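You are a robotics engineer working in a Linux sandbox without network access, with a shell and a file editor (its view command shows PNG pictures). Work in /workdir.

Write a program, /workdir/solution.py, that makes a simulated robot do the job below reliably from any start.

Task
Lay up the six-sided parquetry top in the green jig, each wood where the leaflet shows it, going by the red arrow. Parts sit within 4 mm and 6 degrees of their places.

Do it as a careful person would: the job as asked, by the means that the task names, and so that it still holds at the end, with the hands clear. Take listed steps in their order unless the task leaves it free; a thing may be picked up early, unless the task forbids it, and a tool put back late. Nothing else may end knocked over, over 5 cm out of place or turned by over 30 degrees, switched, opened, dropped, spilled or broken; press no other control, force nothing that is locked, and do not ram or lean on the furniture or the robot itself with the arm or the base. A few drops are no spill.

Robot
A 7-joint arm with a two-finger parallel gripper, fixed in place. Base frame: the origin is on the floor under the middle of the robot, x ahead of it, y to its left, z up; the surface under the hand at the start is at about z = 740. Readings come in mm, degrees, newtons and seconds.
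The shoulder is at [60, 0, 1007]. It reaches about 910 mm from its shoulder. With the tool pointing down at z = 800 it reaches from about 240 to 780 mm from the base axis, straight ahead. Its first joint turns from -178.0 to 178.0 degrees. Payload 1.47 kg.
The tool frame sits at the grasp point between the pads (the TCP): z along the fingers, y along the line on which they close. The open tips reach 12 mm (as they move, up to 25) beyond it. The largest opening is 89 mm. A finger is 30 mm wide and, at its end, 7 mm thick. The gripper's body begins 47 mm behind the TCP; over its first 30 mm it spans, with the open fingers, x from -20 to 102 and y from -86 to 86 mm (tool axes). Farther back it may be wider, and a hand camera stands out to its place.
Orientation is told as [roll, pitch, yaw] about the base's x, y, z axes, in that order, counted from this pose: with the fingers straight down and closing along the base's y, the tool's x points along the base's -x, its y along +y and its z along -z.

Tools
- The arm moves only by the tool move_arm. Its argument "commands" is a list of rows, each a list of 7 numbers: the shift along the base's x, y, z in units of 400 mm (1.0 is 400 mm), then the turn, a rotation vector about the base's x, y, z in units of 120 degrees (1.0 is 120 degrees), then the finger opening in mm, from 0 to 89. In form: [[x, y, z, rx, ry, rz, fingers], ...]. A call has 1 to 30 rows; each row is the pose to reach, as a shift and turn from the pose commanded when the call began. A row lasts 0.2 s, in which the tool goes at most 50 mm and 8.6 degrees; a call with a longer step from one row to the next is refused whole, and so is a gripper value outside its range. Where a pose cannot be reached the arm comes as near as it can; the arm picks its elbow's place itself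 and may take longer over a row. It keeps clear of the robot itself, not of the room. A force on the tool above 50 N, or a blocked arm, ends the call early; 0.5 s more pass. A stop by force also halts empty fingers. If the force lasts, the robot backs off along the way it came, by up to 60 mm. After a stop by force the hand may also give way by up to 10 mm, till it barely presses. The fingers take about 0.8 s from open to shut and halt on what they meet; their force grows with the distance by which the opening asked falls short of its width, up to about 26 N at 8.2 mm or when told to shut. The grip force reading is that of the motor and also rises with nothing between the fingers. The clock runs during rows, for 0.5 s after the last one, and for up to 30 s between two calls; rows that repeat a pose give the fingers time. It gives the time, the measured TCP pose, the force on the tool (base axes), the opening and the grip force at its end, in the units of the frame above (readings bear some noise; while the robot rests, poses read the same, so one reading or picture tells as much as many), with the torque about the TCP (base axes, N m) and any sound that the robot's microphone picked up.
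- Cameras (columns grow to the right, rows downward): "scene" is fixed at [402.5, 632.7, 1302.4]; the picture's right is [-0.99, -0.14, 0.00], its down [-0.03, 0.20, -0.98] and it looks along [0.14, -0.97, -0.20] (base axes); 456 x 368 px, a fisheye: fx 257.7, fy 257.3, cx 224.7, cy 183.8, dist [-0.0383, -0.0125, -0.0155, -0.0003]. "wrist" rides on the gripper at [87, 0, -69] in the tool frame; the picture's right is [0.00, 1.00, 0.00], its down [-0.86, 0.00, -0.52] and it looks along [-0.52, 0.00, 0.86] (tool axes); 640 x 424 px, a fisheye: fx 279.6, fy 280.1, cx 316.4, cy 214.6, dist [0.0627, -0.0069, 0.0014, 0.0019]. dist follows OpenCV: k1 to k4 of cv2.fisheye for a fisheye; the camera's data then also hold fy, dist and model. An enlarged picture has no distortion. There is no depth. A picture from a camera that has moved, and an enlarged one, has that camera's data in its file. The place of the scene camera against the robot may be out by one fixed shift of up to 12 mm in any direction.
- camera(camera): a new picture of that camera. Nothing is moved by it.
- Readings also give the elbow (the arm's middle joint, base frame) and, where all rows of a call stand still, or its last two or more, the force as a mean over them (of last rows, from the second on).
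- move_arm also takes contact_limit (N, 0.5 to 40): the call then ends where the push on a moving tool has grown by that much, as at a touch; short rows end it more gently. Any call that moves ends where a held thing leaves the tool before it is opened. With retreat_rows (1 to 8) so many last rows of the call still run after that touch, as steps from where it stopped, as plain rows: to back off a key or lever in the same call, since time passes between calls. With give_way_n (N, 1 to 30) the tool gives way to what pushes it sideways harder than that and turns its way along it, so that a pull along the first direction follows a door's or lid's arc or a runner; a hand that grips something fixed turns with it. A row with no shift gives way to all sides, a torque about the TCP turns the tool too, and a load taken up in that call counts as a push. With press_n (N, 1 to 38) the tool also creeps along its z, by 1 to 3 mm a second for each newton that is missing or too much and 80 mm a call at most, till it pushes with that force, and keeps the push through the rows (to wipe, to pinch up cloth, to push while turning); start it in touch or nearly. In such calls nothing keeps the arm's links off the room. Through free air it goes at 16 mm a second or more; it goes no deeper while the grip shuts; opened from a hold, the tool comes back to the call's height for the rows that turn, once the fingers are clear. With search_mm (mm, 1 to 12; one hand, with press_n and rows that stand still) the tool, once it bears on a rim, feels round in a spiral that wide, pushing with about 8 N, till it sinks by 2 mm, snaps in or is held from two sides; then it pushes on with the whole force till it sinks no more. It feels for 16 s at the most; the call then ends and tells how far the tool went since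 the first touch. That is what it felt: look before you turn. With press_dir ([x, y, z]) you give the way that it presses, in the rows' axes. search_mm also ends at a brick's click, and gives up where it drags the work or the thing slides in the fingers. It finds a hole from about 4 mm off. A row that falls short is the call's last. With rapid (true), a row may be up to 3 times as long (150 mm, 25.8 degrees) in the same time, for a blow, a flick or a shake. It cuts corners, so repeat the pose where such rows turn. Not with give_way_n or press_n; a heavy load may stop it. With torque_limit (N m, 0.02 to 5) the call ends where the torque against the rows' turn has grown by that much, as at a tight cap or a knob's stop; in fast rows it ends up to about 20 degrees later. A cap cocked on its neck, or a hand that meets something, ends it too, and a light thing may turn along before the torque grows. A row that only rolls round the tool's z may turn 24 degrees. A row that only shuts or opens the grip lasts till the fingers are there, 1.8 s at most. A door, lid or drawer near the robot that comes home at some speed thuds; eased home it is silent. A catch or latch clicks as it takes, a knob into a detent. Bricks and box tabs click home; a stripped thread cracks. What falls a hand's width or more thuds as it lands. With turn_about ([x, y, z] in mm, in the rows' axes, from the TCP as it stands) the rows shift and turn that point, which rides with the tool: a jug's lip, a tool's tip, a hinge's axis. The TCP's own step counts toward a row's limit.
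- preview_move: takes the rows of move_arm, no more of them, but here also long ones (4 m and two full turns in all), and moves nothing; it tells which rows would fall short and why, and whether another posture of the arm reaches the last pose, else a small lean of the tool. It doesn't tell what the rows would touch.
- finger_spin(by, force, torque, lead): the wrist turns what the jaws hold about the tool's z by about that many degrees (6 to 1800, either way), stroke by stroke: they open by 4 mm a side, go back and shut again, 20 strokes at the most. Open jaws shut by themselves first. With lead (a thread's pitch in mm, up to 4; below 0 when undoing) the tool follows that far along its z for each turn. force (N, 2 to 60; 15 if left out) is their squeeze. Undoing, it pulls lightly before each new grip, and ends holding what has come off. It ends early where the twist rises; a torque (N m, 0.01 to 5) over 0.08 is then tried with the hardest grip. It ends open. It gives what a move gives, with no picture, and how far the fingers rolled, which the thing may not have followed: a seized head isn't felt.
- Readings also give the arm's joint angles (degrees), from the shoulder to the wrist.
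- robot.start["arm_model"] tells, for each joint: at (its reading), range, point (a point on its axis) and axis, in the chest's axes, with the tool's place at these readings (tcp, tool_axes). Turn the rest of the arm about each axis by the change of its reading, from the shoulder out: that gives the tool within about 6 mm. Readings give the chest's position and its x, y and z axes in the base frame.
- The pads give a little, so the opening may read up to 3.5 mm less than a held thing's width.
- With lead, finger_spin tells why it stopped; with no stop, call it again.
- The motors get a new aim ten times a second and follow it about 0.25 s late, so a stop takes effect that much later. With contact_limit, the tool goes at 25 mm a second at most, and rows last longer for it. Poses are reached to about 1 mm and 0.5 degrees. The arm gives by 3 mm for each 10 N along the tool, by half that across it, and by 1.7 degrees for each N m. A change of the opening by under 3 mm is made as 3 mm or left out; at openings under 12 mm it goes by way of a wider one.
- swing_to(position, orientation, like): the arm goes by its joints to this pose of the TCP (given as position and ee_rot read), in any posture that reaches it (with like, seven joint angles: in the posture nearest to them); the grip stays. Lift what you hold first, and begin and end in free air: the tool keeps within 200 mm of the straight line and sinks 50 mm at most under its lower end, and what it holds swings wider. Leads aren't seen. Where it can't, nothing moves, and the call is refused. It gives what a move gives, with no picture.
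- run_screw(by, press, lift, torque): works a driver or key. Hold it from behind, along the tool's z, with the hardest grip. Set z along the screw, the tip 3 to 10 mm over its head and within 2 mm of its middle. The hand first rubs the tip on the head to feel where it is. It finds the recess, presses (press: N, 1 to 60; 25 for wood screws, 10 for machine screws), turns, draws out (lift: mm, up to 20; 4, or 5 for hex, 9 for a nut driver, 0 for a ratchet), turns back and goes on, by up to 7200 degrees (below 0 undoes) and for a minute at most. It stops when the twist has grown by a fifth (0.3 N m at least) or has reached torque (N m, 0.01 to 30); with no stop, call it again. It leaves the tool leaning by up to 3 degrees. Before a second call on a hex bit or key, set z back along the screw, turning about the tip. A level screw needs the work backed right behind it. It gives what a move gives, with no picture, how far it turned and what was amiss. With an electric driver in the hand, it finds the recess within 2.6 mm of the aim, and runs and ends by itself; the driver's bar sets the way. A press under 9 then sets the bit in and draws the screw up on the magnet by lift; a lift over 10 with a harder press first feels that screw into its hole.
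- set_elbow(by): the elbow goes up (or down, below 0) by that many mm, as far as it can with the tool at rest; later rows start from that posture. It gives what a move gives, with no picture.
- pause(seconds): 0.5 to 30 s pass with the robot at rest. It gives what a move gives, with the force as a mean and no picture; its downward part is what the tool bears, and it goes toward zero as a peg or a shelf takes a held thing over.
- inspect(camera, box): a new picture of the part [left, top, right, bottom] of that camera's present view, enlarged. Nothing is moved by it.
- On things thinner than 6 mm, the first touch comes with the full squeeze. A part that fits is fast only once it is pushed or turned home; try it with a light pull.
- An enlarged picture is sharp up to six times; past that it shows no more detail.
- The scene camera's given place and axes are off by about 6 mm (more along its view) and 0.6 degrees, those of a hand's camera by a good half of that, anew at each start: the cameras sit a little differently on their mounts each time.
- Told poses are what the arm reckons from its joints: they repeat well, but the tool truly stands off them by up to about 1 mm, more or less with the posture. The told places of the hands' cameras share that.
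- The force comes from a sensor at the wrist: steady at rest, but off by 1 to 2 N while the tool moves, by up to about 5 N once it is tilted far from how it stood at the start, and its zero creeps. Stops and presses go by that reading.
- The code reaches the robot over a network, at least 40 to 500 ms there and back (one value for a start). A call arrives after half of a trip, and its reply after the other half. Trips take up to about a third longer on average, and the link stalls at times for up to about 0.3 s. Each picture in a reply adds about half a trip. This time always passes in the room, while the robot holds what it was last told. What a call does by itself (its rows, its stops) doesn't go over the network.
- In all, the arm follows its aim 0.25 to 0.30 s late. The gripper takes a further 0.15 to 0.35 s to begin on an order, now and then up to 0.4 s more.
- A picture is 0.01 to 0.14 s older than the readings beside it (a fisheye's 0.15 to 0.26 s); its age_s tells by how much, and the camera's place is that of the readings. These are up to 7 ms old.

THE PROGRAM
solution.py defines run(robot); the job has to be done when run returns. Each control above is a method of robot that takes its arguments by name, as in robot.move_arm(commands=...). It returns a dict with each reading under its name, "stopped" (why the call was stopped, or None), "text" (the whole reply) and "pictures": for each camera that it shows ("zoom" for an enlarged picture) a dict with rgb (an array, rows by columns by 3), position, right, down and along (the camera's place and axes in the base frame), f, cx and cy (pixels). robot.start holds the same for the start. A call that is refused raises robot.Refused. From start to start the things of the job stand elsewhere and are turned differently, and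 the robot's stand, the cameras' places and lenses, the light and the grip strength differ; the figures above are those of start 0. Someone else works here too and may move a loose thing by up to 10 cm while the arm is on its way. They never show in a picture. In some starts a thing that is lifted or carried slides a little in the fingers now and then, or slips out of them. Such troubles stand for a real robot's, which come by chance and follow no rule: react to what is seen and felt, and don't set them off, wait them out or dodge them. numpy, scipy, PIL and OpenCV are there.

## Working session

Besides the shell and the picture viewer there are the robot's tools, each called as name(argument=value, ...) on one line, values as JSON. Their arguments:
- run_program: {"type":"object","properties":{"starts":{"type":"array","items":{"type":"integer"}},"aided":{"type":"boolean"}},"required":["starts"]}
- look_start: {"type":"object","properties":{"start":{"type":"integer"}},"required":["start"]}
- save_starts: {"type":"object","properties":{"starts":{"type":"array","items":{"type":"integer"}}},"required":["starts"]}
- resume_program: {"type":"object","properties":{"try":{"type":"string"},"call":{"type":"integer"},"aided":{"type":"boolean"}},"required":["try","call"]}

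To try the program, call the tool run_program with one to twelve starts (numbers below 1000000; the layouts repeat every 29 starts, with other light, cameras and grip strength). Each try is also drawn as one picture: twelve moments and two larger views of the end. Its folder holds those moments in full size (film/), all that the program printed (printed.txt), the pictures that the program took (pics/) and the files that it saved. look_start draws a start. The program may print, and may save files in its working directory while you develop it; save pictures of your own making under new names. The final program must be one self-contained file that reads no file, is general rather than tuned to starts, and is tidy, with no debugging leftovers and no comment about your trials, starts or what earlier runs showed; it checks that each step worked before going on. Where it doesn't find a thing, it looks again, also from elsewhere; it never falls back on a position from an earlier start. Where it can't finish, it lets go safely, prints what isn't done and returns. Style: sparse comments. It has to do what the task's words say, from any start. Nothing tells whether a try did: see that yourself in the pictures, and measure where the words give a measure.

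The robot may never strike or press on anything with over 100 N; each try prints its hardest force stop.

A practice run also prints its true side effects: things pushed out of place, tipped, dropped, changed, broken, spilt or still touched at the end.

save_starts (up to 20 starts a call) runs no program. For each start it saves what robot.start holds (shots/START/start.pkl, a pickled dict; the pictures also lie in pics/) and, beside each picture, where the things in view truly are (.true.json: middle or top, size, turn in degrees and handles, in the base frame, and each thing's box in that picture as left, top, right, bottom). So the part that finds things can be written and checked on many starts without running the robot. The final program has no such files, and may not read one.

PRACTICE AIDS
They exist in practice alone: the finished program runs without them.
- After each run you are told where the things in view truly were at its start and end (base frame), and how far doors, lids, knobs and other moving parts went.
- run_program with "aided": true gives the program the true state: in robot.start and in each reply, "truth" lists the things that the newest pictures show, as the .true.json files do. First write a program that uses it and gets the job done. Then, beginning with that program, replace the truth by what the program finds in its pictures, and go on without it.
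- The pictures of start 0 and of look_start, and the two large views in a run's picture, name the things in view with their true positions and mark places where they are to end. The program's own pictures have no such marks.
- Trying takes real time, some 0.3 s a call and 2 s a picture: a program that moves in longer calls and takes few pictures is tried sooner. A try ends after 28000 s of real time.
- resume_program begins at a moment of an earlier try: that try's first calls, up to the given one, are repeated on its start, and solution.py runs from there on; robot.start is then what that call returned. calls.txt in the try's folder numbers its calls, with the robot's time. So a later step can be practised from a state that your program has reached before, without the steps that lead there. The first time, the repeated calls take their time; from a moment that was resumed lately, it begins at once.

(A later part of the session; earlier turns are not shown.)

```bash
cd /workdir && cat src/60_bench.py
```

```text
# ---------------------------------------------------------------- the bench

def hand_spheres(width):
    """The fingers, the hand, its camera and the wrist as spheres (x, y, z, radius) in the tool's frame."""
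    tip, half = tip_reach(width), width / 2
    finger = [(x, out, back, 0) for x in np.linspace(-15, 15, 13)
              for out, back in ((0, 0), (3.7, 0), (7.5, 0), (0, 7), (7.5, 7), (0, 14), (7.5, 14), (0, 21), (14, 21))]
    finger += [(0, 10, 44, 20), (0, 25, 65, 22)]
    return np.array([(x, side * (half + out), tip - back, size) for side in (-1, 1) for x, out, back, size in finger]
                    + [(0, y, -100, 44) for y in (-42, 0, 42)]
                    + [(88, y, -75, 29) for y in (-20, 20)] + [(65, 0, -115, 29)]
                    + [(0, 0, z, 55) for z in (-160, -200, -250, -290)])


class Bench:
    """What is known of the jig, the leaflet and the loose parts, and the looks that tell it."""

    def __init__(self, arm):
        self.arm = arm
        self.jig = self.leaflet = None
        self.loose, self.slots, self.laid = [], [], {}
        self.table_spots, self.colours = [], {}
        self.unfound, self.balked = Counter(), set()
        self.random = np.random.default_rng(0)

    @property
    def table(self):
        return raised(self.jig, -BOARD_THICK)

    def on_board(self, points, grow):
        local = apply(inverse(self.jig), points)
        x, y = local[..., 0], local[..., 1]
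        return (x > BOARD_X[0] - grow) & (x < BOARD_X[1] + grow) & (abs(y) < BOARD_Y + grow)

    def on_table(self, points, grow=5):
        """Which points lie among places where something has been seen to stand."""
        corners = np.vstack([apply(self.jig, BOARD.corners), *self.table_spots])
        sides = ConvexHull(corners[:, :2]).equations
        return (points[..., :2] @ sides[:, :2].T + sides[:, 2]).max(-1) < grow

    def lies_flat(self, part):
        return slant(part.pose) < 3 and part.pose[2, 3] < self.table[2, 3] + THICK / 2 + 3

    def strays(self):
        return [part for part in self.loose if not self.lies_flat(part)]

    def seat(self, slot, part):
        """The slot's pose, turned the way round that is nearer to the part's."""
        return min((self.jig @ slot.pose @ level((0, 0, 0), turn) for turn in part.shape.turns),
                   key=lambda pose: apart(pose, part.pose))

    def height_at(self, points):
        floor = self.jig[2, 3]
        heights = np.select([on_fence(apply(inverse(self.jig), points), 0), self.on_board(points, 0)],
                            [floor + FENCE_HIGH, floor], floor - BOARD_THICK)
        return np.max([heights] + [part.height_at(points) for part in self.others()], axis=0)

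    def others(self, part=None):
        return [other for other in (*self.loose, *self.laid.values()) if other is not part]

    def gaps(self, points, parts):
        """How far the points keep from the jig, the leaflet and these parts."""
        bodies = [(solid, self.jig) for solid in (BOARD, *FENCES)] + [(LEAFLET, self.leaflet)]
        bodies += [(part.shape.sharp, part.pose) for part in parts]
        return np.min([solid.above(apply(inverse(pose), points)).max(-1) for solid, pose in bodies], axis=0)

    def room(self, pose, width, parts):
        """How far the hand keeps from the table, the jig, the leaflet and these parts."""
        spheres = hand_spheres(width)
        centres = apply(pose, spheres[:, :3])
        near = [part for part in parts if distance(part.pose, pose) < 200]
        return float((np.minimum(self.gaps(centres, near), centres[:, 2] - self.table[2, 3]) - spheres[:, 3]).min())

    def clearance(self, pose, width):
        """How far the hand keeps from the leaflet and from the robot's own column."""
        spheres = hand_spheres(width)
        centres = apply(pose, spheres[:, :3])
        gaps = np.linalg.norm(centres[:, :2] - self.arm.shoulder[:2], axis=1) - 85
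        if self.leaflet is not None:
            gaps = np.minimum(gaps, LEAFLET.above(apply(inverse(self.leaflet), centres)).max(1))
        return float((gaps - spheres[:, 3]).min())

    def route(self, goal):
        arm, start = self.arm, self.arm.aim

        def inward(pose, radius):
            moved = pose.copy()
            moved[:2, 3] = (arm.shoulder + radius * unit(arm.bearing(pose)))[:2]
            moved[2, 3] = max(start[2, 3], goal[2, 3])
            return moved

        def margins(pose):
            return np.array([self.clearance(pose, arm.opening) - 30, arm.radius(pose) - 300, arm.slack(pose)])

        def room(stops):
            return min((margins(pose) - least).min() for a, b in zip([start] + stops, stops) for pose in arm.line(a, b, 20))

        least = np.minimum(margins(start), margins(goal)).clip(max=0) - (2, 7, 3)
        straight = arm.line(start, goal, 20)
        middle = inward(straight[len(straight) // 2], 420)
        routes = [[goal], [middle, goal], [inward(start, 450), goal], [inward(goal, 450), goal],
                  [inward(start, 450), middle, inward(goal, 450), goal]]
        return next((stops for stops in routes if room(stops) >= 0), None) or max(routes, key=room)

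    def travel(self, goal, **options):
        """Goes there through free air; True on arrival."""
        return self.arm.move(*self.route(goal), **options) and self.arm.off(goal) < 5

    def unwind(self):
        """Brings the arm back into its easy posture, high over the near edge of the table."""
        arm = self.arm
        bearing = arm.bearing(arm.pose)
        place = arm.shoulder * (1, 1, 0) + 380 * unit(bearing) + (0, 0, self.table[2, 3] + 230)
        arm.rise(40)
        self.travel(hand(place, yaw_and_lean(arm.pose)[0]))
        arm.swing(hand(place, bearing + 180))

    def look_from(self, eye, yaw, tilt, points=None):
        arm = self.arm
        goal = arm.eye_at(eye, yaw, tilt)
        while arm.slack(goal) < 0 and arm.radius(goal) > 450:
            goal[:3, 3] -= 10 * unit(arm.bearing(goal))
        self.travel(goal, opening=89, rest=1)
        if arm.off(goal) > 25:
            dbg("UNWIND")
            self.unwind()
            self.travel(goal, rest=1)
        return arm.look(points)

    def find_jig(self):
        arm = self.arm
        seen = spot_jig(arm.first_view, TABLE_Z)
        for bearing in ([] if seen is None else [arm.bearing(seen)]) + [20, 55, -15, -50, 90, -85]:
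            arm.swing(arm.eye_at(arm.shoulder + 520 * unit(bearing) + (0, 0, 120), bearing + 180, 18))
            self.jig = spot_jig(arm.look(), TABLE_Z)
            if self.jig is not None:
                return
        raise Trouble("the jig was not found")

    def measure_jig(self):
        """Feels the board's height, then finds the jig and the camera's mount from a round of views."""
        arm = self.arm
        facing = arm.bearing(self.jig) + 180
        on_board = hand(self.jig[:3, 3] + (0, 0, tip_reach(22)), facing)
        arm.move(raised(on_board, 30), opening=22)
        if arm.move(raised(on_board, -20), step=3, contact_limit=2):
            raise Trouble("the jig's board was not felt")
        self.jig[2, 3] = arm.pose[2, 3] - tip_reach(22)
        arm.move(raised(on_board, 70))
        views = []
        for turn, tilt, height, back in ((0, 31, 280, 20), (0, 0, 170, 70), (-60, 0, 170, 70), (-120, 0, 170, 70),
                                         (-60, 31, 200, 20), (60, 31, 200, 20), (120, 0, 170, 70), (60, 0, 170, 70)):
            eye = self.jig[:3, 3] - back * unit(facing + turn) + (0, 0, height)
            arm.move(arm.eye_at(eye, facing + turn, tilt), opening=89, rest=1)
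            views.append(arm.look(apply(self.jig, circle(135))))
        arm.mount, self.jig, agreement = calibrate(views, self.jig)
        self.colours["board"] = np.median(views[0].colours(apply(self.jig, circle(60, 60))), axis=0)
        dbg("calibrated", arm.mount[:3, 3], self.jig[:3, 3], yaw_of(self.jig), agreement); keep("cal", M=arm.mount, J=self.jig)
        return agreement > 0.8

    def read_leaflet(self):
        arm = self.arm
        for x, y in ((70, -80), (90, 60), (40, -200), (60, 200)):
            eye = apply(self.jig, (x, y, 270))
            arm.move(arm.eye_at(eye, heading(eye - arm.shoulder) + 180, 50), rest=1)
            leaflet, fit = spot_leaflet(arm.look(), self.table)
            if fit < 0.6:
                continue
            view = arm.look(apply(leaflet @ PLAN, circle(260, 8)))
            leaflet, fit = fit_leaflet(view, leaflet)
            plan = read_plan(view, leaflet) if fit > 0.75 else None
            dbg("leaflet", (inverse(self.jig) @ leaflet)[:3, 3], yaw_of(inverse(self.jig) @ leaflet), fit, plan and "".join(q.kind[0] + str(round(yaw_of(q.pose) / 30) % 6) for q in plan)); keep("leaf", L=leaflet)
            if plan:
                self.leaflet, self.slots = leaflet, border_plan() + plan
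                return
        raise Trouble("the leaflet could not be read")

    def update(self, view, middle, radius):
        """Brings the list of loose parts up to date round middle, and returns the patches of wood seen there."""
        def open_table(points):
            card = inverse(self.leaflet)
            local = apply(inverse(self.jig), points)
            return (~self.on_board(points, -5) & ~LEAFLET.hides(apply(card, view.eye), apply(card, points))
                    & (abs(local[..., 0] - 120) < 360) & (abs(local[..., 1]) < 640))

        def in_view(part):
            return (self.lies_flat(part) and np.linalg.norm(part.pose[:2, 3] - middle[:2]) < radius - 15
                    and open_table(part.pose[:3, 3]) and in_sight(view, part.surround(4), strays).mean() > 0.9)

        def refit(part):
            others = [other for other in self.others(part) if distance(other.pose, part.pose) < 150]
            pose, _ = adjust(part_matcher(view, part.shape, others), part.pose, FLAT, (5, 3, 2))
            merit = fit_merit(view, part.shape, pose, others, 0.5)
            return Part(part.kind, pose, 0.45 + 0.55 * merit if apart(pose, part.pose) < 2 else merit)

        strays = self.strays()
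        expected = [part for part in self.loose if in_view(part)]
        patches = wood_patches(view, middle, radius, self.table[2, 3], open_table)
        found = find_parts(view, patches) + [refit(part) for part in expected]
        found = distinct([part for part in found if part.merit > 0.75 and not any(map(part.overlaps, strays))])
        self.loose = found + [part for part in self.loose
                              if part not in expected and not any(part.overlaps(new) for new in found)]
        self.table_spots += [part.pose[:3, 3] for part in found]
        self.colours.update({part.kind: face_colour(view, part) for part in reversed(found)})
        return patches

    def survey(self, round_number):
        """Looks over the whole table; later rounds go closer and follow up wood that no part accounts for."""
        arm, patches = self.arm, []
        side = -1 if round_number % 2 else 1
        for y in np.linspace(-460, 460, 5 + round_number) * side:
            eye = apply(self.jig, (60, y, 330 - 30 * round_number))
            out = eye - arm.shoulder
            eye[:2] -= out[:2] * max(0.0, 1 - 590 / np.linalg.norm(out[:2]))
            view = self.look_from(eye, (yaw_of(self.jig) + heading(out)) / 2 + 90 * side, 14)
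            patches += self.update(view, view.eye, 420)
        dbg("survey", {k: sum(p.kind == k for p in self.loose) for k in ("strip",) + WOODS}, [round(arm.radius(p.pose)) for p in self.loose if p.kind == "walnut"])
        places = [patch.place for patch in sorted(patches, key=lambda patch: -patch.score)
                  if self.on_table(patch.place, 80) and all(part.outside(patch.place) > 12 for part in self.loose)]
        for _ in range(2 * round_number):
            if places and self.missing():
                self.seek_strays(places[0])
                places = [place for place in places if np.linalg.norm(place - places[0]) > 80]

    def open_slots(self):
        return [slot for slot in self.slots if slot not in self.laid]

    def missing(self):
        wanted, there = (Counter(part.kind for part in parts) for parts in (self.open_slots(), self.loose))
        return wanted - there - self.unfound

    def look_round(self, place):
        arm = self.arm
        out = (place - arm.shoulder) * (1, 1, 0)
        eye = arm.shoulder * (1, 1, 0) + np.clip(np.linalg.norm(out) + 30, 390, 720) * unit(heading(out))
        self.update(self.look_from(eye + (0, 0, self.table[2, 3] + 270), heading(out) + 180, 20), place, 220)
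        for look, where in ((self.seek_strays, place), (self.survey, 0), (self.seek_strays, self.jig[:3, 3]),
                            (self.survey, 1)):
            if self.missing():
                look(where)
        self.unfound += self.missing()

    def seek_strays(self, place):
        """Looks from three sides for missing parts that lie anyhow round place."""
        arm = self.arm
        middle = np.array([*place[:2], self.jig[2, 3] + THICK])
        bearing, radius = arm.bearing(frame(middle)), arm.radius(frame(middle))
        above = middle + (np.clip(radius, 450, 690) - radius) * unit(bearing) + (0, 0, 240)
        views = []
        for turn in self.random.uniform(-30, 30) + np.array([60, -60, 180]):
            eye = above + 75 * unit(bearing + turn)
            tilt = 15 + np.clip((middle - eye) @ unit(bearing) / 5, -15, 20)
            views.append(self.look_from(eye, bearing + 180, tilt, middle + circle(160)))
            keep("sview")
        for kind in [kind for kind in self.missing().elements() if kind in self.colours]:
            near = [part for part in self.others() if distance(part.pose, frame(middle)) < 220]
            keep("stray", kind=kind, colour=self.colours[kind], middle=middle, loose=[(p.kind, p.pose) for p in self.loose], laid=[(p.kind, p.pose) for p in self.laid.values()], slots=[(s.kind, s.pose, s in self.laid) for s in self.slots])
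            part = find_stray(views, kind, self.colours[kind], middle, 110, near, self.height_at, self.random)
            dbg("STRAY", kind, part.merit, part.pose[:3, 3], "yaw", yaw_of(part.pose), "tilt", slant(part.pose), "true", near_truth(part))
            if part.merit > 0.62:
                self.admit(part)

    def admit(self, part):
        """Counts a found part as laid if it has fallen about into its slot, else as loose."""
        for slot in self.open_slots():
            if (slot.kind == part.kind and slot not in self.balked and apart(self.seat(slot, part), part.pose) < 24
                    and part.pose[2, 3] < self.jig[2, 3] + THICK / 2 + 5):
                self.laid[slot] = part.settled(self.jig[2, 3])
                return
        for height in (-BOARD_THICK, 0, THICK):
            rest = part.settled(self.jig[2, 3] + height)
            change = (rest.corners() - part.corners())[:, 2]
            if abs(change.mean()) < 4 and np.ptp(change) < 6:
                part = rest
        self.loose.append(part)

    def sight_jig(self, view, parts=()):
        """The jig's pose as it appears from the arm's present posture."""
        parts = [*parts, *(part for part in self.others() if distance(part.pose, self.jig) < 200)]
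        jig, match = adjust(lambda pose, reach: match_fences(view, pose, reach, parts),
                            self.jig, (3, 3, 0.001, 0.001, 0.001, 0.5), (3, 2, 1.2, 0.8))
        dbg("sight", len(match.points), match.agreement(jig, 0.5))
        return jig if match.agreement(jig, 0.5) > 0.6 and apart(jig, self.jig) < 4 else self.jig

    def check_jig(self):
        """Looks where the laid parts now lie, and whether a missing one lies in its slot."""
        yaw = yaw_and_lean(self.arm.pose)[0]
        view = self.look_from(self.jig[:3, 3] + (0, 0, 230) - 30 * unit(yaw), yaw, 15, apply(self.jig, circle(135)))
        view.pose = self.jig @ inverse(self.sight_jig(view)) @ view.pose
        keep("top", laid=[(self.slots.index(s), p.kind, p.pose) for s, p in self.laid.items()], pose=view.pose)
        for slot in self.slots:
            part = self.laid.get(slot) or slot.at(self.jig @ slot.pose)
            sought = slot in self.laid or (slot.kind in self.missing() + self.unfound and slot not in self.balked)
            if sought and in_sight(view, apply(part.pose, part.shape.rim(0)), self.strays()).mean() > 0.85:
                part = track(view, part)
                wood, board = (likeness(face_colour(view, part), self.colours[kind]) for kind in (part.kind, "board"))
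                self.laid.pop(slot, None)
                if part.merit > 0.35 and wood > board:
                    self.laid[slot] = part
        # The closed border shows the middle better than the fences, which lie lower.
        border = [part.pose[:3, 3] for part in self.laid.values() if part.shape is STRIP]
        if len(border) == len(FENCES):
            error = frame(np.clip(self.jig[:3, 3] - np.mean(border, axis=0), -1, 1) * (1, 1, 0))
            self.laid = {slot: part.at(error @ part.pose) for slot, part in self.laid.items()}
        dbg("LAID", *[f"{p.kind[0]}{d[0]:.1f},{d[1]:.1f},{d[5]:.1f}:{p.merit:.1f}:{likeness(face_colour(view, p), self.colours[p.kind]):.1f}" for s, p in self.laid.items() for d in [six(inverse(self.seat(s, p)) @ p.pose)]])
```

```bash
cd /workdir && cat src/70_plan.py
```

```text
# ---------------------------------------------------------------- planning

ABOVE = 60.0
HOVER = 34.0
RAKE = 18.0
RELEASE = 4.3
FINGER = 7.3
UP = np.array([0.0, 0.0, 1.0])

# The hand comes down against `up` to `start`, grips `across` (or only pushes, if None) and goes to `end`.
Move = namedtuple("Move", "cost part start up across opening end slot", defaults=(None, None, None))


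def pinches(part, pitches, offsets, rises):
    """Ways to take a part by two parallel faces, the easiest first."""
    moves = []
    for (normal, across), side in itertools.product(part.shape.grips, (1, -1)):
        closing = side * part.pose[:3, :3] @ normal
        roll = math.degrees(math.asin(np.clip(closing[2], -1, 1)))
        if abs(roll) > 46:
            continue
        base = level(part.pose[:3, 3], heading(closing) - 90) @ frame(turn=(roll, 0, 0))
        to_tool = frame((0, 0, tip_reach(across))) @ FLIP
        moves += [Move(abs(roll) + abs(pitch) + abs(offset) + 2 * rise, part,
                       base @ frame((offset, 0, rise), (0, pitch, 0)) @ to_tool, base[:3, 2], across)
                  for pitch, offset, rise in itertools.product(pitches, offsets, rises)]
    return sorted(moves, key=lambda move: move.cost)


def pad_area(move):
    """How much (mm²) of the worse placed pad lies on the part."""
    to_part = inverse(move.part.pose) @ move.start
    pads = [[(x, side * (move.across / 2 - 0.3), tip_reach(move.across) - back)
             for x in range(-14, 15, 4) for back in range(1, 25, 2)] for side in (-1, 1)]
    return 8 * (move.part.shape.solid.above(apply(to_part, pads)).max(-1) < 0).sum(1).min()


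def release_pose(move):
    """A cost, and the tool's pose from a spot of the table at which the held part lies flat or will fall flat."""
    part, spheres, options = move.part, hand_spheres(move.across + RELEASE), []
    axis = np.cross(part.pose[:3, 2] * math.copysign(1, part.pose[2, 2]), UP)
    for tilt in np.arange(0, min(slant(part.pose), 35) + 1, 5):
        turn = frame(turn=axis / (np.linalg.norm(axis) + 1e-9) * (slant(part.pose) - tilt)) @ frame(-part.pose[:3, 3])
        bottom = part.at(turn @ part.pose).bottom()
        lowest = min(bottom, (apply(turn @ move.start, spheres[:, :3])[:, 2] - spheres[:, 3]).min())
        options.append((tilt + 10 * (bottom - lowest), raised(turn @ move.start, -lowest)))
    return min(options, key=lambda option: option[0])


def cheapest(moves):
    return min(moves, key=lambda move: move.cost, default=None)


class Planner:
    """Chooses what to do with which part."""

    def __init__(self, arm, bench):
        self.arm, self.bench = arm, bench
        self.failures = []

    def effort(self, move):
        """The move with the costs of getting there, of a strained wrist and of having failed before."""
        arm = self.arm
        away = arm.off(raised(move.start, ABOVE))
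        strain = max(abs(arm.wrist(move.start)), abs(arm.wrist(move.end)), 80) - 80
        failed = sum(apart(move.start, pose) < 12 for pose in self.failures)
        return move._replace(cost=move.cost + min(away / 4, 10) + strain / 5 + arm.radius(move.start) / 40 + 15 * failed)

    def open_to(self, pose, width, parts, room):
        return (self.arm.reaches(pose) and self.arm.reaches(raised(pose, ABOVE))
                and self.bench.clearance(pose, width) > 1 and self.bench.room(pose, width, parts) > room)

    def with_opening(self, move):
        """The move with the widest useful opening that fits among the other things, or None."""
        if not self.arm.reaches(move.start) or pad_area(move) < 90:
            return None
        others = self.bench.others(move.part)
        for spare in (14, 9, 5):
            if all(self.open_to(frame(back * move.up) @ move.start, move.across + spare, others, 1.8) for back in (0, 12)):
                return move._replace(opening=move.across + spare, cost=move.cost + 2 * (14 - spare))
        return None

    def release_height(self, end, across):
        """How far above its seat a part must be let go, so that the fingers stay off its neighbours."""
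        others = list(self.bench.laid.values())
        return next((height for height in np.arange(0.5, THICK, 0.5)
                     if self.bench.room(raised(end, height), across + RELEASE, others) > 1.2), THICK)

    def lay(self, parts, slots):
        """Straight from where it lies into a slot."""
        moves = []
        for part in parts:
            grasps = filter(None, map(self.with_opening, pinches(part, [0], (0, -6, 6, -12, 12), [0])))
            for move, slot, turn in itertools.product(grasps, slots, part.shape.turns):
                end = self.bench.jig @ slot.pose @ level((0, 0, 0), turn) @ inverse(part.pose) @ move.start
                if self.arm.reaches(end):
                    moves.append(self.effort(move._replace(end=end, slot=slot)))
        laid = list(self.bench.laid.values())
        return cheapest(move._replace(cost=move.cost + 6 * (self.bench.room(move.end, move.across + RELEASE, laid) < 1.2))
                        for move in sorted(moves, key=lambda move: move.cost)[:60]
                        if self.bench.clearance(move.end, move.opening) > 3)

    def tidy(self, tolerance):
        """A push with the back of a finger on the side of a laid part that stands out farthest, or None."""
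        sides = []
        for slot, part in self.bench.laid.items():
            seat = self.bench.seat(slot, part)
            ring = apply(inverse(seat) @ part.pose, part.shape.ring(0, 0))[:, :2] - part.shape.outline
            for side, normal in enumerate(part.shape.normals):
                ends = ring[[side, (side + 1) % 4]] @ normal
                if ends.max() > tolerance:
                    sides.append((ends, side, slot))
        pushes = (self.push(*entry) for entry in sorted(sides, key=lambda entry: -entry[0].max()))
        return next(filter(None, pushes), None)

    def push(self, ends, side, slot):
        bench, part = self.bench, self.bench.laid[slot]
        seat = bench.seat(slot, part)
        first, second = apply(seat, part.shape.ring(0, 2)[[side, (side + 1) % 4]])
        length, outward = np.linalg.norm(second - first), heading(second - first) - 90
        slope = (ends[1] - ends[0]) / length
        best_offset = np.clip((ends[1] - ends[0]) / ends.max(), -1, 1) * max(length / 2 - 15, 0)
        moved = (part.pose - seat)[:3, 3]
        options = sorted(itertools.product(np.linspace(-0.3, 0.3, 11) * length, (-30, 0, 30)),
                         key=lambda option: abs(option[0] - best_offset) - 3 * moved @ unit(outward + option[1]))
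        for room, (offset, skew) in itertools.product((2.2, 1.4), options):
            place = ((first + second) / 2 + offset * unit(outward + 90) + FINGER * unit(outward) + tip_reach(0) * UP)
            back = (ends.mean() + slope * offset + 15 * abs(slope) + 2.5) / unit(skew)[0] * unit(outward + skew)
            moves = [Move(0, part, hand(place + back, yaw), UP, None, 0, hand(place, yaw), slot)
                     for yaw in (outward - 90, outward + 90)]
            move = cheapest(map(self.effort, moves))
            if self.open_to(move.start, 0, bench.others(), room) and bench.room(move.end, 0, bench.others(part)) > -0.3:
                return move
        return None

    def shift(self, parts):
        """To a free spot within easy reach, where it lies flat."""
        moves = []
        for part in parts:
            ways = pinches(part, range(-50, 51, 10), (0, -8, 8, -16, 16, -26, 26, -36, 36), (0, 3, 6, 10, 16))
            grasps = itertools.islice(filter(None, map(self.with_opening, ways)), 6 + round(slant(part.pose)))
            grasps = [move._replace(cost=move.cost + release_pose(move)[0]) for move in grasps]
            grasps = sorted(grasps, key=lambda move: move.cost)[:6]
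            moves += [self.effort(move) for move in map(self.with_spot, grasps) if move]
        return cheapest(moves)

    def with_spot(self, move):
        """The move with an end at which the part can be let go on the table, or None."""
        arm, bench, part = self.arm, self.bench, move.part
        others = bench.others(part)
        spots = grid(*[np.arange(-640, 641, 20.0)] * 2).reshape(-1, 3)
        spots = spots[abs(np.linalg.norm(spots, axis=1) - 480) < 150] + (*arm.shoulder[:2], bench.table[2, 3] + 4)
        spots = spots[bench.on_table(spots)]
        crowding = np.maximum(part.shape.outline.max() + 25 - bench.gaps(spots, others), 0)
        spots = spots[np.argsort(np.linalg.norm(spots - part.pose[:3, 3], axis=1) + 30 * crowding)]
        _, tool = release_pose(move)
        for spot in spots[:80:4]:
            for turn in sorted(range(-180, 180, 20), key=abs):
                end = level((*spot[:2], bench.table[2, 3]), turn) @ tool
                if (self.open_to(raised(end, 2), move.across + RELEASE, others, 1.5)
                        and (part.shape is LOZENGE or abs(arm.wrist(end)) > 30)
                        and all(map(arm.reaches, arm.line(raised(move.start, 45), raised(end, 45), 30)))):
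                    return move._replace(end=end, slot=None)
        return None

    def rake(self, parts):
        """Pushed along, where it is too far, too near or too hemmed in to be gripped."""
        moves = []
        for part, turn in itertools.product(parts, range(0, 360, 15)):
            way = unit(self.arm.bearing(part.pose) + turn)
            cost, length = self.rake_length(part, way)
            if length:
                moves += itertools.islice(self.rakes(part, way, cost, length), 2)
        return cheapest(map(self.effort, moves))

    def rakes(self, part, way, cost, length):
        offsets = (0, -12, 12, -28, 28, -40, 40) if part.shape is STRIP else (0, -10, 10)
        for offset, tilt, yaw in itertools.product(offsets, (0, 20, -20, 32, 44, 54), (0, 180)):
            start = hand((0, 0, 0), heading(way) + yaw, tilt)
            start[:3, 3] = apply(part.pose, (offset, 0, 0)) - tip_reach(RAKE) * start[:3, 2]
            if not self.arm.reaches(start):
                continue
            start = self.behind(part, way, start)
            # Pushed near its end, a strip only swings round.
            end = frame((length + 5 if abs(offset) < 15 else min(length, 70)) * way) @ start
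            if (self.open_to(start, RAKE, self.bench.others(), 2)
                    and all(self.open_to(between(start, end, share), RAKE, [], 2) for share in (0.3, 0.6, 1))):
                yield Move(cost + abs(tilt) / 3 + abs(offset), part, start, UP, None, RAKE, end)

    def rake_length(self, part, way):
        bench, options = self.bench, [(math.inf, 0)]
        others, struck = bench.others(part), 0
        for length in range(10, 190, 10):
            moved = frame(length * way) @ part.pose
            rim = apply(moved, part.shape.solid.points) * (1, 1, 0) + (0, 0, part.bottom() + 4)
            if bench.gaps(rim, []).min() < min(length / 10 - 2, 8) or not bench.on_table(moved[:3, 3]):
                break
            gap = bench.gaps(rim, others).min()
            struck += gap < 0
            strain = max(abs(self.arm.radius(moved) - 480) - 210, 0)
            if length >= 40:
                options.append((length / 10 + 5 * struck + np.clip(16 - gap, 0, 16) + strain, length))
        return min(options)

    def behind(self, part, way, pose):
        """The pose, moved so that the finger tips stand just behind the part."""
        tips = hand_spheres(RAKE)
        tips = tips[tips[:, 3] == 0, :3]
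        pose = raised(pose, part.bottom() + 5 + slant(pose) / 7 - apply(pose, tips)[:, 2].min())
        while part.shape.sharp.above(apply(inverse(part.pose) @ pose, tips)).max(-1).min() < 3:
            pose[:3, 3] -= way
        return pose
```

```bash
cd /workdir && cat src/80_job.py; cat dev/rec.py; cat dev/x3.py; cat dev/chaos.py
```

```text
# ---------------------------------------------------------------- the job

class Job:
    def __init__(self, robot):
        self.arm = Arm(robot)
        self.bench = Bench(self.arm)
        self.planner = Planner(self.arm, self.bench)
        self.setbacks = (Trouble, robot.Refused)
        self.move = self.held = None
        self.pressed, self.pushes = set(), 0

    def prepare(self):
        bench = self.bench
        bench.find_jig()
        if not (bench.measure_jig() or bench.measure_jig()):
            raise Trouble("the jig could not be measured")
        bench.read_leaflet()
        for round_number in range(3):
            bench.survey(round_number)
            if not bench.missing():
                return

    def lay_up(self):
        """Works till all parts are laid and pressed home, or till many steps have led no further."""
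        bench, most_done, patience = self.bench, -1, 0
        while len(self.pressed) < len(bench.slots):
            if len(self.pressed) > most_done:
                most_done, patience = len(self.pressed), 40
            if patience <= 0:
                raise Trouble("nothing leads any further")
            try:
                self.step()
                patience -= 1
            except self.setbacks as trouble:
                dbg("TROUBLE", trouble)
                patience -= 4
                with contextlib.suppress(*self.setbacks):
                    self.recover()
            self.pressed &= set(bench.laid)

    def step(self):
        self.move, self.arm.last_hold = None, self.arm.pose
        unproven = [slot for slot in self.bench.laid if slot not in self.pressed]
        if unproven and not self.bench.strays():
            self.press_home(unproven[0])
            return
        move = self.move = self.choose()
        self.arm.last_hold = move.start
        dbg("MOVE", move.part.kind, ("lay" if move.slot else "shift") if move.across else "tidy" if move.slot else "rake", round(move.cost), six(move.part.pose), "r", round(self.arm.radius(move.part.pose)), "lean", slant(move.start), "open", move.opening)
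        if move.across:
            self.pick_up(move)
            (self.lay if move.slot else self.set_down)(move)
        else:
            (self.tidy if move.slot else self.rake)(move)

    def plan(self):
        bench, planner = self.bench, self.planner
        kind = next((slot.kind for slot in bench.open_slots()), "part")
        slots = [slot for slot in bench.open_slots() if slot.kind == kind]
        parts = [part for part in bench.loose if part.kind == kind and bench.lies_flat(part)]
        move = (planner.shift(bench.strays()) or planner.rake(bench.strays()) or planner.tidy(1.4 + 0.1 * self.pushes)
                or planner.lay(parts, slots) or planner.shift(parts) or planner.rake(parts))
        if move is None:
            raise Trouble(f"no {kind} can be got at")
        return move

    def choose(self):
        """Goes over the next part and returns the move that a fresh look at it bears out."""
        arm, bench = self.arm, self.bench
        move = self.plan()
        for _ in range(8):
            above = raised(move.start, ABOVE)
            on_table = bench.lies_flat(move.part)
            opening = 80 if on_table and bench.clearance(above, 80) > 3 else move.opening
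            if not bench.travel(above, opening=opening, rest=1):
                self.planner.failures.append(move.start)
                bench.unwind()
            elif not on_table:
                return move
            else:
                bench.update(arm.look(), move.part.pose[:3, 3], 130)
                if bench.missing():
                    dbg("GONE", dict(bench.missing()))
                    self.planner.failures.append(move.start)
                    bench.look_round(move.part.pose[:3, 3])
            move = self.plan()
            if arm.off(raised(move.start, ABOVE)) < 20:
                return move
        raise Trouble("the parts are not where they seem to be")

    def reach_down(self, move):
        arm = self.arm
        arm.move(frame(28 * move.up) @ move.start, step=15, opening=move.opening, rest=1)
        arm.move(move.start, step=5, contact_limit=4)
        if arm.off(move.start) > 3:
            raise Trouble("the fingers met something on the way down")

    def push(self, move, step, back_off):
        arm = self.arm
        self.reach_down(move)
        arm.move(move.end, step=step, contact_limit=9)
        dbg("pushed", (arm.pose - move.end)[:3, 3] @ move.end[:3, 1] * np.sign((move.start - move.end)[:3, 3] @ move.end[:3, 1]), distance(move.start, move.end))
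        arm.move(between(arm.aim, move.start, back_off / max(distance(arm.aim, move.start), back_off)))
        arm.rise(ABOVE)

    def rake(self, move):
        self.bench.loose.remove(move.part)
        self.push(move, step=7, back_off=6)
        self.bench.look_round(self.arm.pose[:3, 3])

    def tidy(self, move):
        self.pushes += 1
        error = self.bench.sight_jig(self.arm.look()) @ inverse(self.bench.jig)
        self.push(move._replace(start=error @ move.start, end=error @ move.end), step=1, back_off=2)
        self.check_jig()

    def check_jig(self):
        self.bench.check_jig()
        if self.bench.missing():
            raise Trouble("a laid part is out of its place")

    def pick_up(self, move):
        arm = self.arm
        self.reach_down(move)
        arm.grip(0)
        if abs(arm.width - move.across) > 3:
            arm.grip(move.opening)
            raise Trouble("the grip missed")
        self.bench.loose.remove(move.part)
        self.bench.balked.clear()
        self.held = inverse(move.start) @ move.part.pose
        lift = max(self.bench.jig[2, 3] + HOVER + 4 - move.part.bottom(), 16)
        self.carry(arm.move(frame(8 * move.up) @ arm.aim, raised(arm.aim, lift), step=20))

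    def carry(self, arrived=True):
        if not self.arm.holds:
            raise Trouble("a part slipped out of the fingers")
        if not arrived:
            raise Trouble("the arm was stopped on its way")

    def put_down(self, move):
        arm, bench = self.arm, self.bench
        self.carry(bench.travel(raised(move.end, HOVER + BOARD_THICK + 4), step=30))
        self.carry(arm.move(raised(move.end, 26), step=20))
        arm.move(raised(move.end, -1.5), step=4, contact_limit=3)
        arm.grip(move.across + RELEASE)
        # Drawn back level, the upper finger tips a leaning part over.
        arm.move(frame((*-24 * arm.aim[:2, 2], 4)) @ arm.aim, step=6)
        arm.rise(ABOVE)

    def set_down(self, move):
        self.put_down(move)
        self.bench.look_round((move.end @ self.held)[:3, 3])
        if self.bench.on_board(move.part.pose[:3, 3], 40):
            self.check_jig()

    def measure_hold(self, part):
        """Looks where the part truly sits in the fingers."""
        arm = self.arm
        expected = part.at(arm.pose @ self.held)
        view = arm.look(apply(expected.pose, part.shape.ring(12, 0)))
        keep("held", P=expected.pose, kind=part.kind)
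        part = fit_held(view, expected)
        dbg("held", six(inverse(arm.pose) @ part.pose @ inverse(expected.pose) @ arm.pose), part.merit)
        if part.merit < 0.62:
            raise Trouble("a part sits badly in the fingers")
        self.held = inverse(arm.pose) @ part.pose
        return part

    def lay(self, move):
        arm, bench = self.arm, self.bench
        seat = inverse(bench.jig) @ move.end @ self.held
        self.pushes = 0
        self.carry(bench.travel(raised(move.end, HOVER + 8), step=30))
        if not (self.insert(move, seat) or self.insert(move, seat)):
            raise Trouble(f"a {move.part.kind} did not go in")
        if move.part.shape is STRIP:
            arm.move(frame(-1.2 * (bench.jig @ seat)[:3, 1]) @ arm.aim, step=0.6, contact_limit=3)
        if (arm.pose @ self.held)[2, 3] > bench.jig[2, 3] + THICK / 2 + 4:
            # Barely opened, the pads guide the part down.
            arm.grip(move.across + 1.2)
        arm.grip(move.across + RELEASE)
        arm.rise(bench.jig[2, 3] + THICK + 45 - arm.pose[2, 3])
        bench.laid[move.slot] = move.part.at(bench.jig @ seat)
        self.press_home(move.slot)

    def insert(self, move, seat):
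        """Lowers the held part into its seat as far as the fingers have room; True if it went in."""
        arm, bench = self.arm, self.bench
        self.carry(arm.move(raised(bench.jig @ seat @ inverse(self.held), HOVER), step=10, rest=1))
        part = self.measure_hold(move.part)
        jig = bench.sight_jig(arm.look(), [part])
        end = jig @ seat @ inverse(self.held)
        height = self.planner.release_height(bench.jig @ seat @ inverse(self.held), move.across)
        if height > 16:
            raise Trouble("the part sits too low in the fingers")
        self.carry(arm.move(raised(end, THICK + 8), raised(end, THICK + 2), step=4))
        dbg("err", (arm.pose @ self.held - end @ self.held)[:2, 3], turn_between(end, arm.pose), "jig", (jig - bench.jig)[:2, 3], "low", height)
        arm.move(raised(end, THICK), raised(end, height), step=2, contact_limit=10)
        self.carry()
        dbg("in", (arm.pose @ self.held - end @ self.held)[:3, 3], turn_between(end, arm.pose), arm.force, arm.torque)
        return arm.pose[2, 3] - end[2, 3] < height + 2.5

    def press_home(self, slot):
        arm, bench = self.arm, self.bench
        part = bench.laid[slot]
        flush = hand(part.pose[:3, 3] + (THICK / 2 + tip_reach(0)) * UP, yaw_and_lean(arm.pose)[0])
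        if distance(arm.pose, flush) > 25:
            bench.travel(raised(flush, ABOVE), opening=0)
        arm.move(raised(flush, 18), opening=0, rest=2)
        arm.move(raised(flush, -4), step=3, contact_limit=4)
        dbg("seat", arm.pose[2, 3] - flush[2, 3])
        if arm.pose[2, 3] > flush[2, 3] + 1:
            arm.move(raised(flush, -6), step=2, contact_limit=16)
            dbg("seat2", arm.pose[2, 3] - flush[2, 3])
        proud = arm.pose[2, 3] - flush[2, 3]
        arm.rise(40)
        if abs(proud) > 1.5:
            del bench.laid[slot]
            bench.balked.add(slot)
            raise Trouble(f"a {part.kind} did not seat")
        self.pressed.add(slot)
        self.check_jig()

    def recover(self):
        """Empties the hand and finds out where things have got to."""
        arm, bench, move = self.arm, self.bench, self.move
        bench.unfound = Counter()
        if move:
            self.planner.failures.append(move.start)
            bench.loose = [part for part in bench.loose if part is not move.part]
        if not self.put_aside():
            self.let_go()
            here, before = arm.pose, arm.last_hold
            for share in np.linspace(0, 1, round(distance(here, before) / 160) + 1):
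                if bench.missing():
                    bench.seek_strays(between(here, before, share)[:3, 3])
        bench.look_round(arm.last_hold[:3, 3])
        bench.check_jig()
        if bench.missing():
            bench.seek_strays(bench.jig[:3, 3])

    def put_aside(self):
        """Puts what the hand holds on a free spot of the table; True if that was done."""
        arm, move = self.arm, self.move
        with contextlib.suppress(*self.setbacks):
            self.carry()
            self.carry(arm.rise(20))
            aside = self.planner.with_spot(move._replace(part=move.part.at(arm.pose @ self.held), start=arm.pose))
            if aside:
                self.put_down(aside)
                return True
        return False

    def let_go(self):
        """Sets down what the hand still holds, and lifts the hand clear."""
        arm = self.arm
        if arm.holds:
            arm.move(raised(arm.aim, self.bench.table[2, 3] + 28 - arm.aim[2, 3]), step=5, contact_limit=3)
            arm.grip(min(arm.width + 8, 89))
        arm.rise(np.clip(TABLE_Z + 150 - arm.pose[2, 3], 0, ABOVE))


def run(robot):
    job = Job(robot)
    try:
        job.prepare()
        job.lay_up()
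    except job.setbacks as trouble:
        with contextlib.suppress(*job.setbacks):
            job.let_go()
        left = Counter(slot.kind for slot in job.bench.slots if slot not in job.pressed)
        undone = ", ".join(f"{count} {kind}" for kind, count in left.items()) or "all parts"
        print(f"Stopped because {trouble}. Not laid: {undone}.")


import pickle as _pk, time as _time
MAXCALLS=1300
CHAOS=globals().get('CHAOS',0)
def _chaos(s,name,k):
    if not CHAOS or name!='move_arm' or s.last is None: return None
    c=k['commands']
    if c[0][6]!=0 or s.last['gripper_width']<10 or s.last['grasp_force']<10 or s.n-s.dropped<45: return None
    if s.rng.random()>CHAOS*len(c)*(0.3 if 'contact_limit' in k else 1): return None
    j=max(s.rng.integers(len(c)),s.rng.integers(len(c)))
    w=s.last['gripper_width']+10
    rows=[r[:6]+[w if i>=j else 0] for i,r in enumerate(c[:j+2])]
    s.r.move_arm(**dict(k,commands=rows))
    s.r.move_arm(commands=[[0,0,0.06,0,0,0,w]])
    r=s.r.move_arm(commands=[[0,0,0,0,0,0,0]]*2)
    s.dropped=s.n;dbg('CHAOS',j,len(c))
    return dict(r,stopped='chaos')
def near_truth(part):
    T=_R.truth
    if not T: return None
    T=[t for t in (T['things'] if isinstance(T,dict) else T) if part.kind in t['name']]
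    t=min(T,key=lambda t:np.linalg.norm(np.array(t['centre'])-part.pose[:3,3]),default=None)
    return t and (t['centre'],t['yaw'],t['tilt'])
class _Rec:
    truth=None;last=None;dropped=0
    def __init__(s, robot):
        s.r=robot; s.start=robot.start; s.Refused=robot.Refused; s.n=0; s.rng=np.random.default_rng(int(abs(robot.start['pictures']['wrist']['rgb'].astype(int).sum())))
        s.f=open('log.txt','w'); s.p=open('calls.pkl','wb'); _pk.dump(('start',{},robot.start),s.p)
    def __getattr__(s,name):
        def call(**k):
            s.n+=1
            if s.n>MAXCALLS: raise SystemExit('too many calls')
            try: r=_chaos(s,name,k) or getattr(s.r,name)(**k)
            except s.Refused as e:
                dbg('REFUSED',name,e); _pk.dump((name,k,str(e)),s.p); raise
            s.truth=r.get('truth') or getattr(s.__class__,'truth',None)
            if 'position' in r: s.last=r
            q=dict(r); q['pictures']={c:dict(p,rgb=cv2.imencode('.jpg',p['rgb'],[cv2.IMWRITE_JPEG_QUALITY,97,cv2.IMWRITE_JPEG_SAMPLING_FACTOR,cv2.IMWRITE_JPEG_SAMPLING_FACTOR_444])[1]) for c,p in r.get('pictures',{}).items()}
            _pk.dump((name,k,q),s.p); s.p.flush()
            if 'position' in r:
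                print('   ',s.n,name,len(k.get('commands',[])),{a:b for a,b in k.items() if a not in('commands','position','orientation','like')} or '',r['time_s'],r['position'],r['ee_rot'],'F',r['wrist_force'],'T',r['torque'],'w',r['gripper_width'],r['grasp_force'],'q',[round(v) for v in r['joint angles']],(r['stopped'] or '')[:110],file=s.f,flush=True)
            else: print('   ',s.n,name,k.get('box',''),r['text'][:200] if name=='preview_move' else '',file=s.f,flush=True)
            return r
        return call
def dbg(*a):
    print(f'#{_R.n}',*[np.round(x,2).tolist() if isinstance(x,(np.ndarray,float,np.floating)) else x for x in a],file=_R.f,flush=True)
def six(T): return np.r_[T[:3,3],turn_between(np.eye(4),T)]
def keep(tag,**k):
    _pk.dump(('keep',dict(k,tag=tag,n=_R.n),None),_R.p)
_run=run
def run(robot):
    global _R
    _R=_Rec(robot); t=_time.time()
    _run(_R)
    _R.p.flush()
    dbg('END real',_time.time()-t,'cpu',_time.process_time())

_prep=Job.prepare
def _prepare(self):
    _prep(self)
    b=self.bench
    p=sorted([p for p in b.loose if p.kind=='strip'],key=lambda p:self.arm.radius(p.pose))[0]
    q=p.at(p.pose@frame(turn=(90,0,0)));b.loose[b.loose.index(p)]=q
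    try: self.step()
    except Trouble as e: dbg('TROUBLE x3',e);self.recover()
Job.prepare=_prepare
CHAOS=0.025
```

```bash
cd /workdir && cat lg.sh ev.sh dev/tid.py; ls runs | tail -30; python3 dev/tid.py 014_start80 | cut -c1-260 | tail -70
```

```text
#!/bin/sh
# lg.sh run from to
awk -v a=$2 -v b=$3 '{n=$1; sub(/#/,"",n); if (n+0>=a && n+0<=b) print}' /workdir/runs/$1/log.txt | sed -E "s/\[//g;s/\]//g;s/, / /g;s/ q .*stopped in/ STOP/;s/ q [-0-9 ]*$//;s/move_arm/m/;s/'contact_limit'/cl/;s/: the force on the tool changed.*//;s/^ +//" | cut -c1-${4:-170}
#!/bin/sh
# ev.sh RUNPREFIX : events
for d in /workdir/runs/$1*; do echo "== $(basename $d) $(cat $d/printed.txt | head -3) laid=$(grep LAID $d/log.txt | tail -1 | awk '{print NF-2}') tidy=$(grep -c ' tidy ' $d/log.txt) rake=$(grep -c ' rake ' $d/log.txt) shift=$(grep -c ' shift ' $d/log.txt) $(grep END $d/log.txt | cut -c1-40)"; grep -E "UNWIND|TROUBLE|STRAY|GONE|CHAOS|REFUSED|left the tool" $d/log.txt | sed -E 's/move_arm ([0-9]+) .*(stopped.*)/move \1 \2/' | cut -c1-${2:-150} | head -${3:-14}; done
import glob,sys,re,numpy as np
for d in sorted(glob.glob('/workdir/runs/'+sys.argv[1]+'*')):
    prev=[];t=None;print(d)
    for l in open(d+'/log.txt'):
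        w=l.split()
        if len(w)>3 and w[3]=='tidy': t=[w[0],w[2]]
        if len(w)>1 and w[1]=='pushed' and t: t+=w[2:]
        if len(w)>1 and w[1]=='LAID':
            cur=[q.split(':')[0] for q in w[2:]]
            if t:
                f=lambda q:np.array([float(x) for x in q[1:].split(',')])
                print(*t,[f'{a}>{b[1:]}' for a,b in zip(prev,cur) if abs(f(a)-f(b)).max()>0.55])
            t=None;prev=cur
012_start1
012_start2
012_start3
012_start5
012_start6
012_start7
012_start8
013_start58
013_start59
013_start60
013_start61
013_start63
013_start64
013_start65
013_start66
013_start70
013_start71
013_start72
013_start73
014_start74
014_start75
014_start76
014_start79
014_start80
014_start81
014_start82
014_start83
014_start84
014_start85
014_start86
/workdir/runs/014_start80
#308 cherry 0.13 4.73 []
#317 cherry 0.49 5.05 []
#326 cherry -0.35 4.53 ['c0.4,0.8,1.3>0.6,0.8,0.7']
#355 cherry 0.27 5.13 []
#364 cherry -0.23 5.38 ['c-1.6,-1.5,-0.2>-0.5,-1.6,-0.2']
#373 cherry -0.13 4.68 []
#382 cherry -0.1 5.06 []
#391 cherry 0.36 4.99 []
#420 cherry 1.16 4.48 ['c0.4,0.3,-0.1>0.9,0.0,0.6', 'c-2.1,-0.4,1.8>-1.5,0.3,1.5']
#429 cherry 0.59 5.16 []
#438 cherry -0.4 5.31 []
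#447 cherry 0.57 5.28 ['c-0.4,-2.1,-0.3>-0.1,-1.5,0.1']
#476 maple 0.62 4.91 []
#485 maple 0.79 5.03 ['m0.7,-1.6,-0.4>0.8,-0.2,-0.4']
#514 cherry -0.23 4.4 ['c-1.3,0.1,1.8>-1.5,-0.9,1.7']
#523 cherry 0.85 5.43 []
#532 cherry 0.15 5.54 ['c-1.6,-0.9,1.7>-1.2,-0.5,1.1']
#561 cherry 0.1 4.8 []
```

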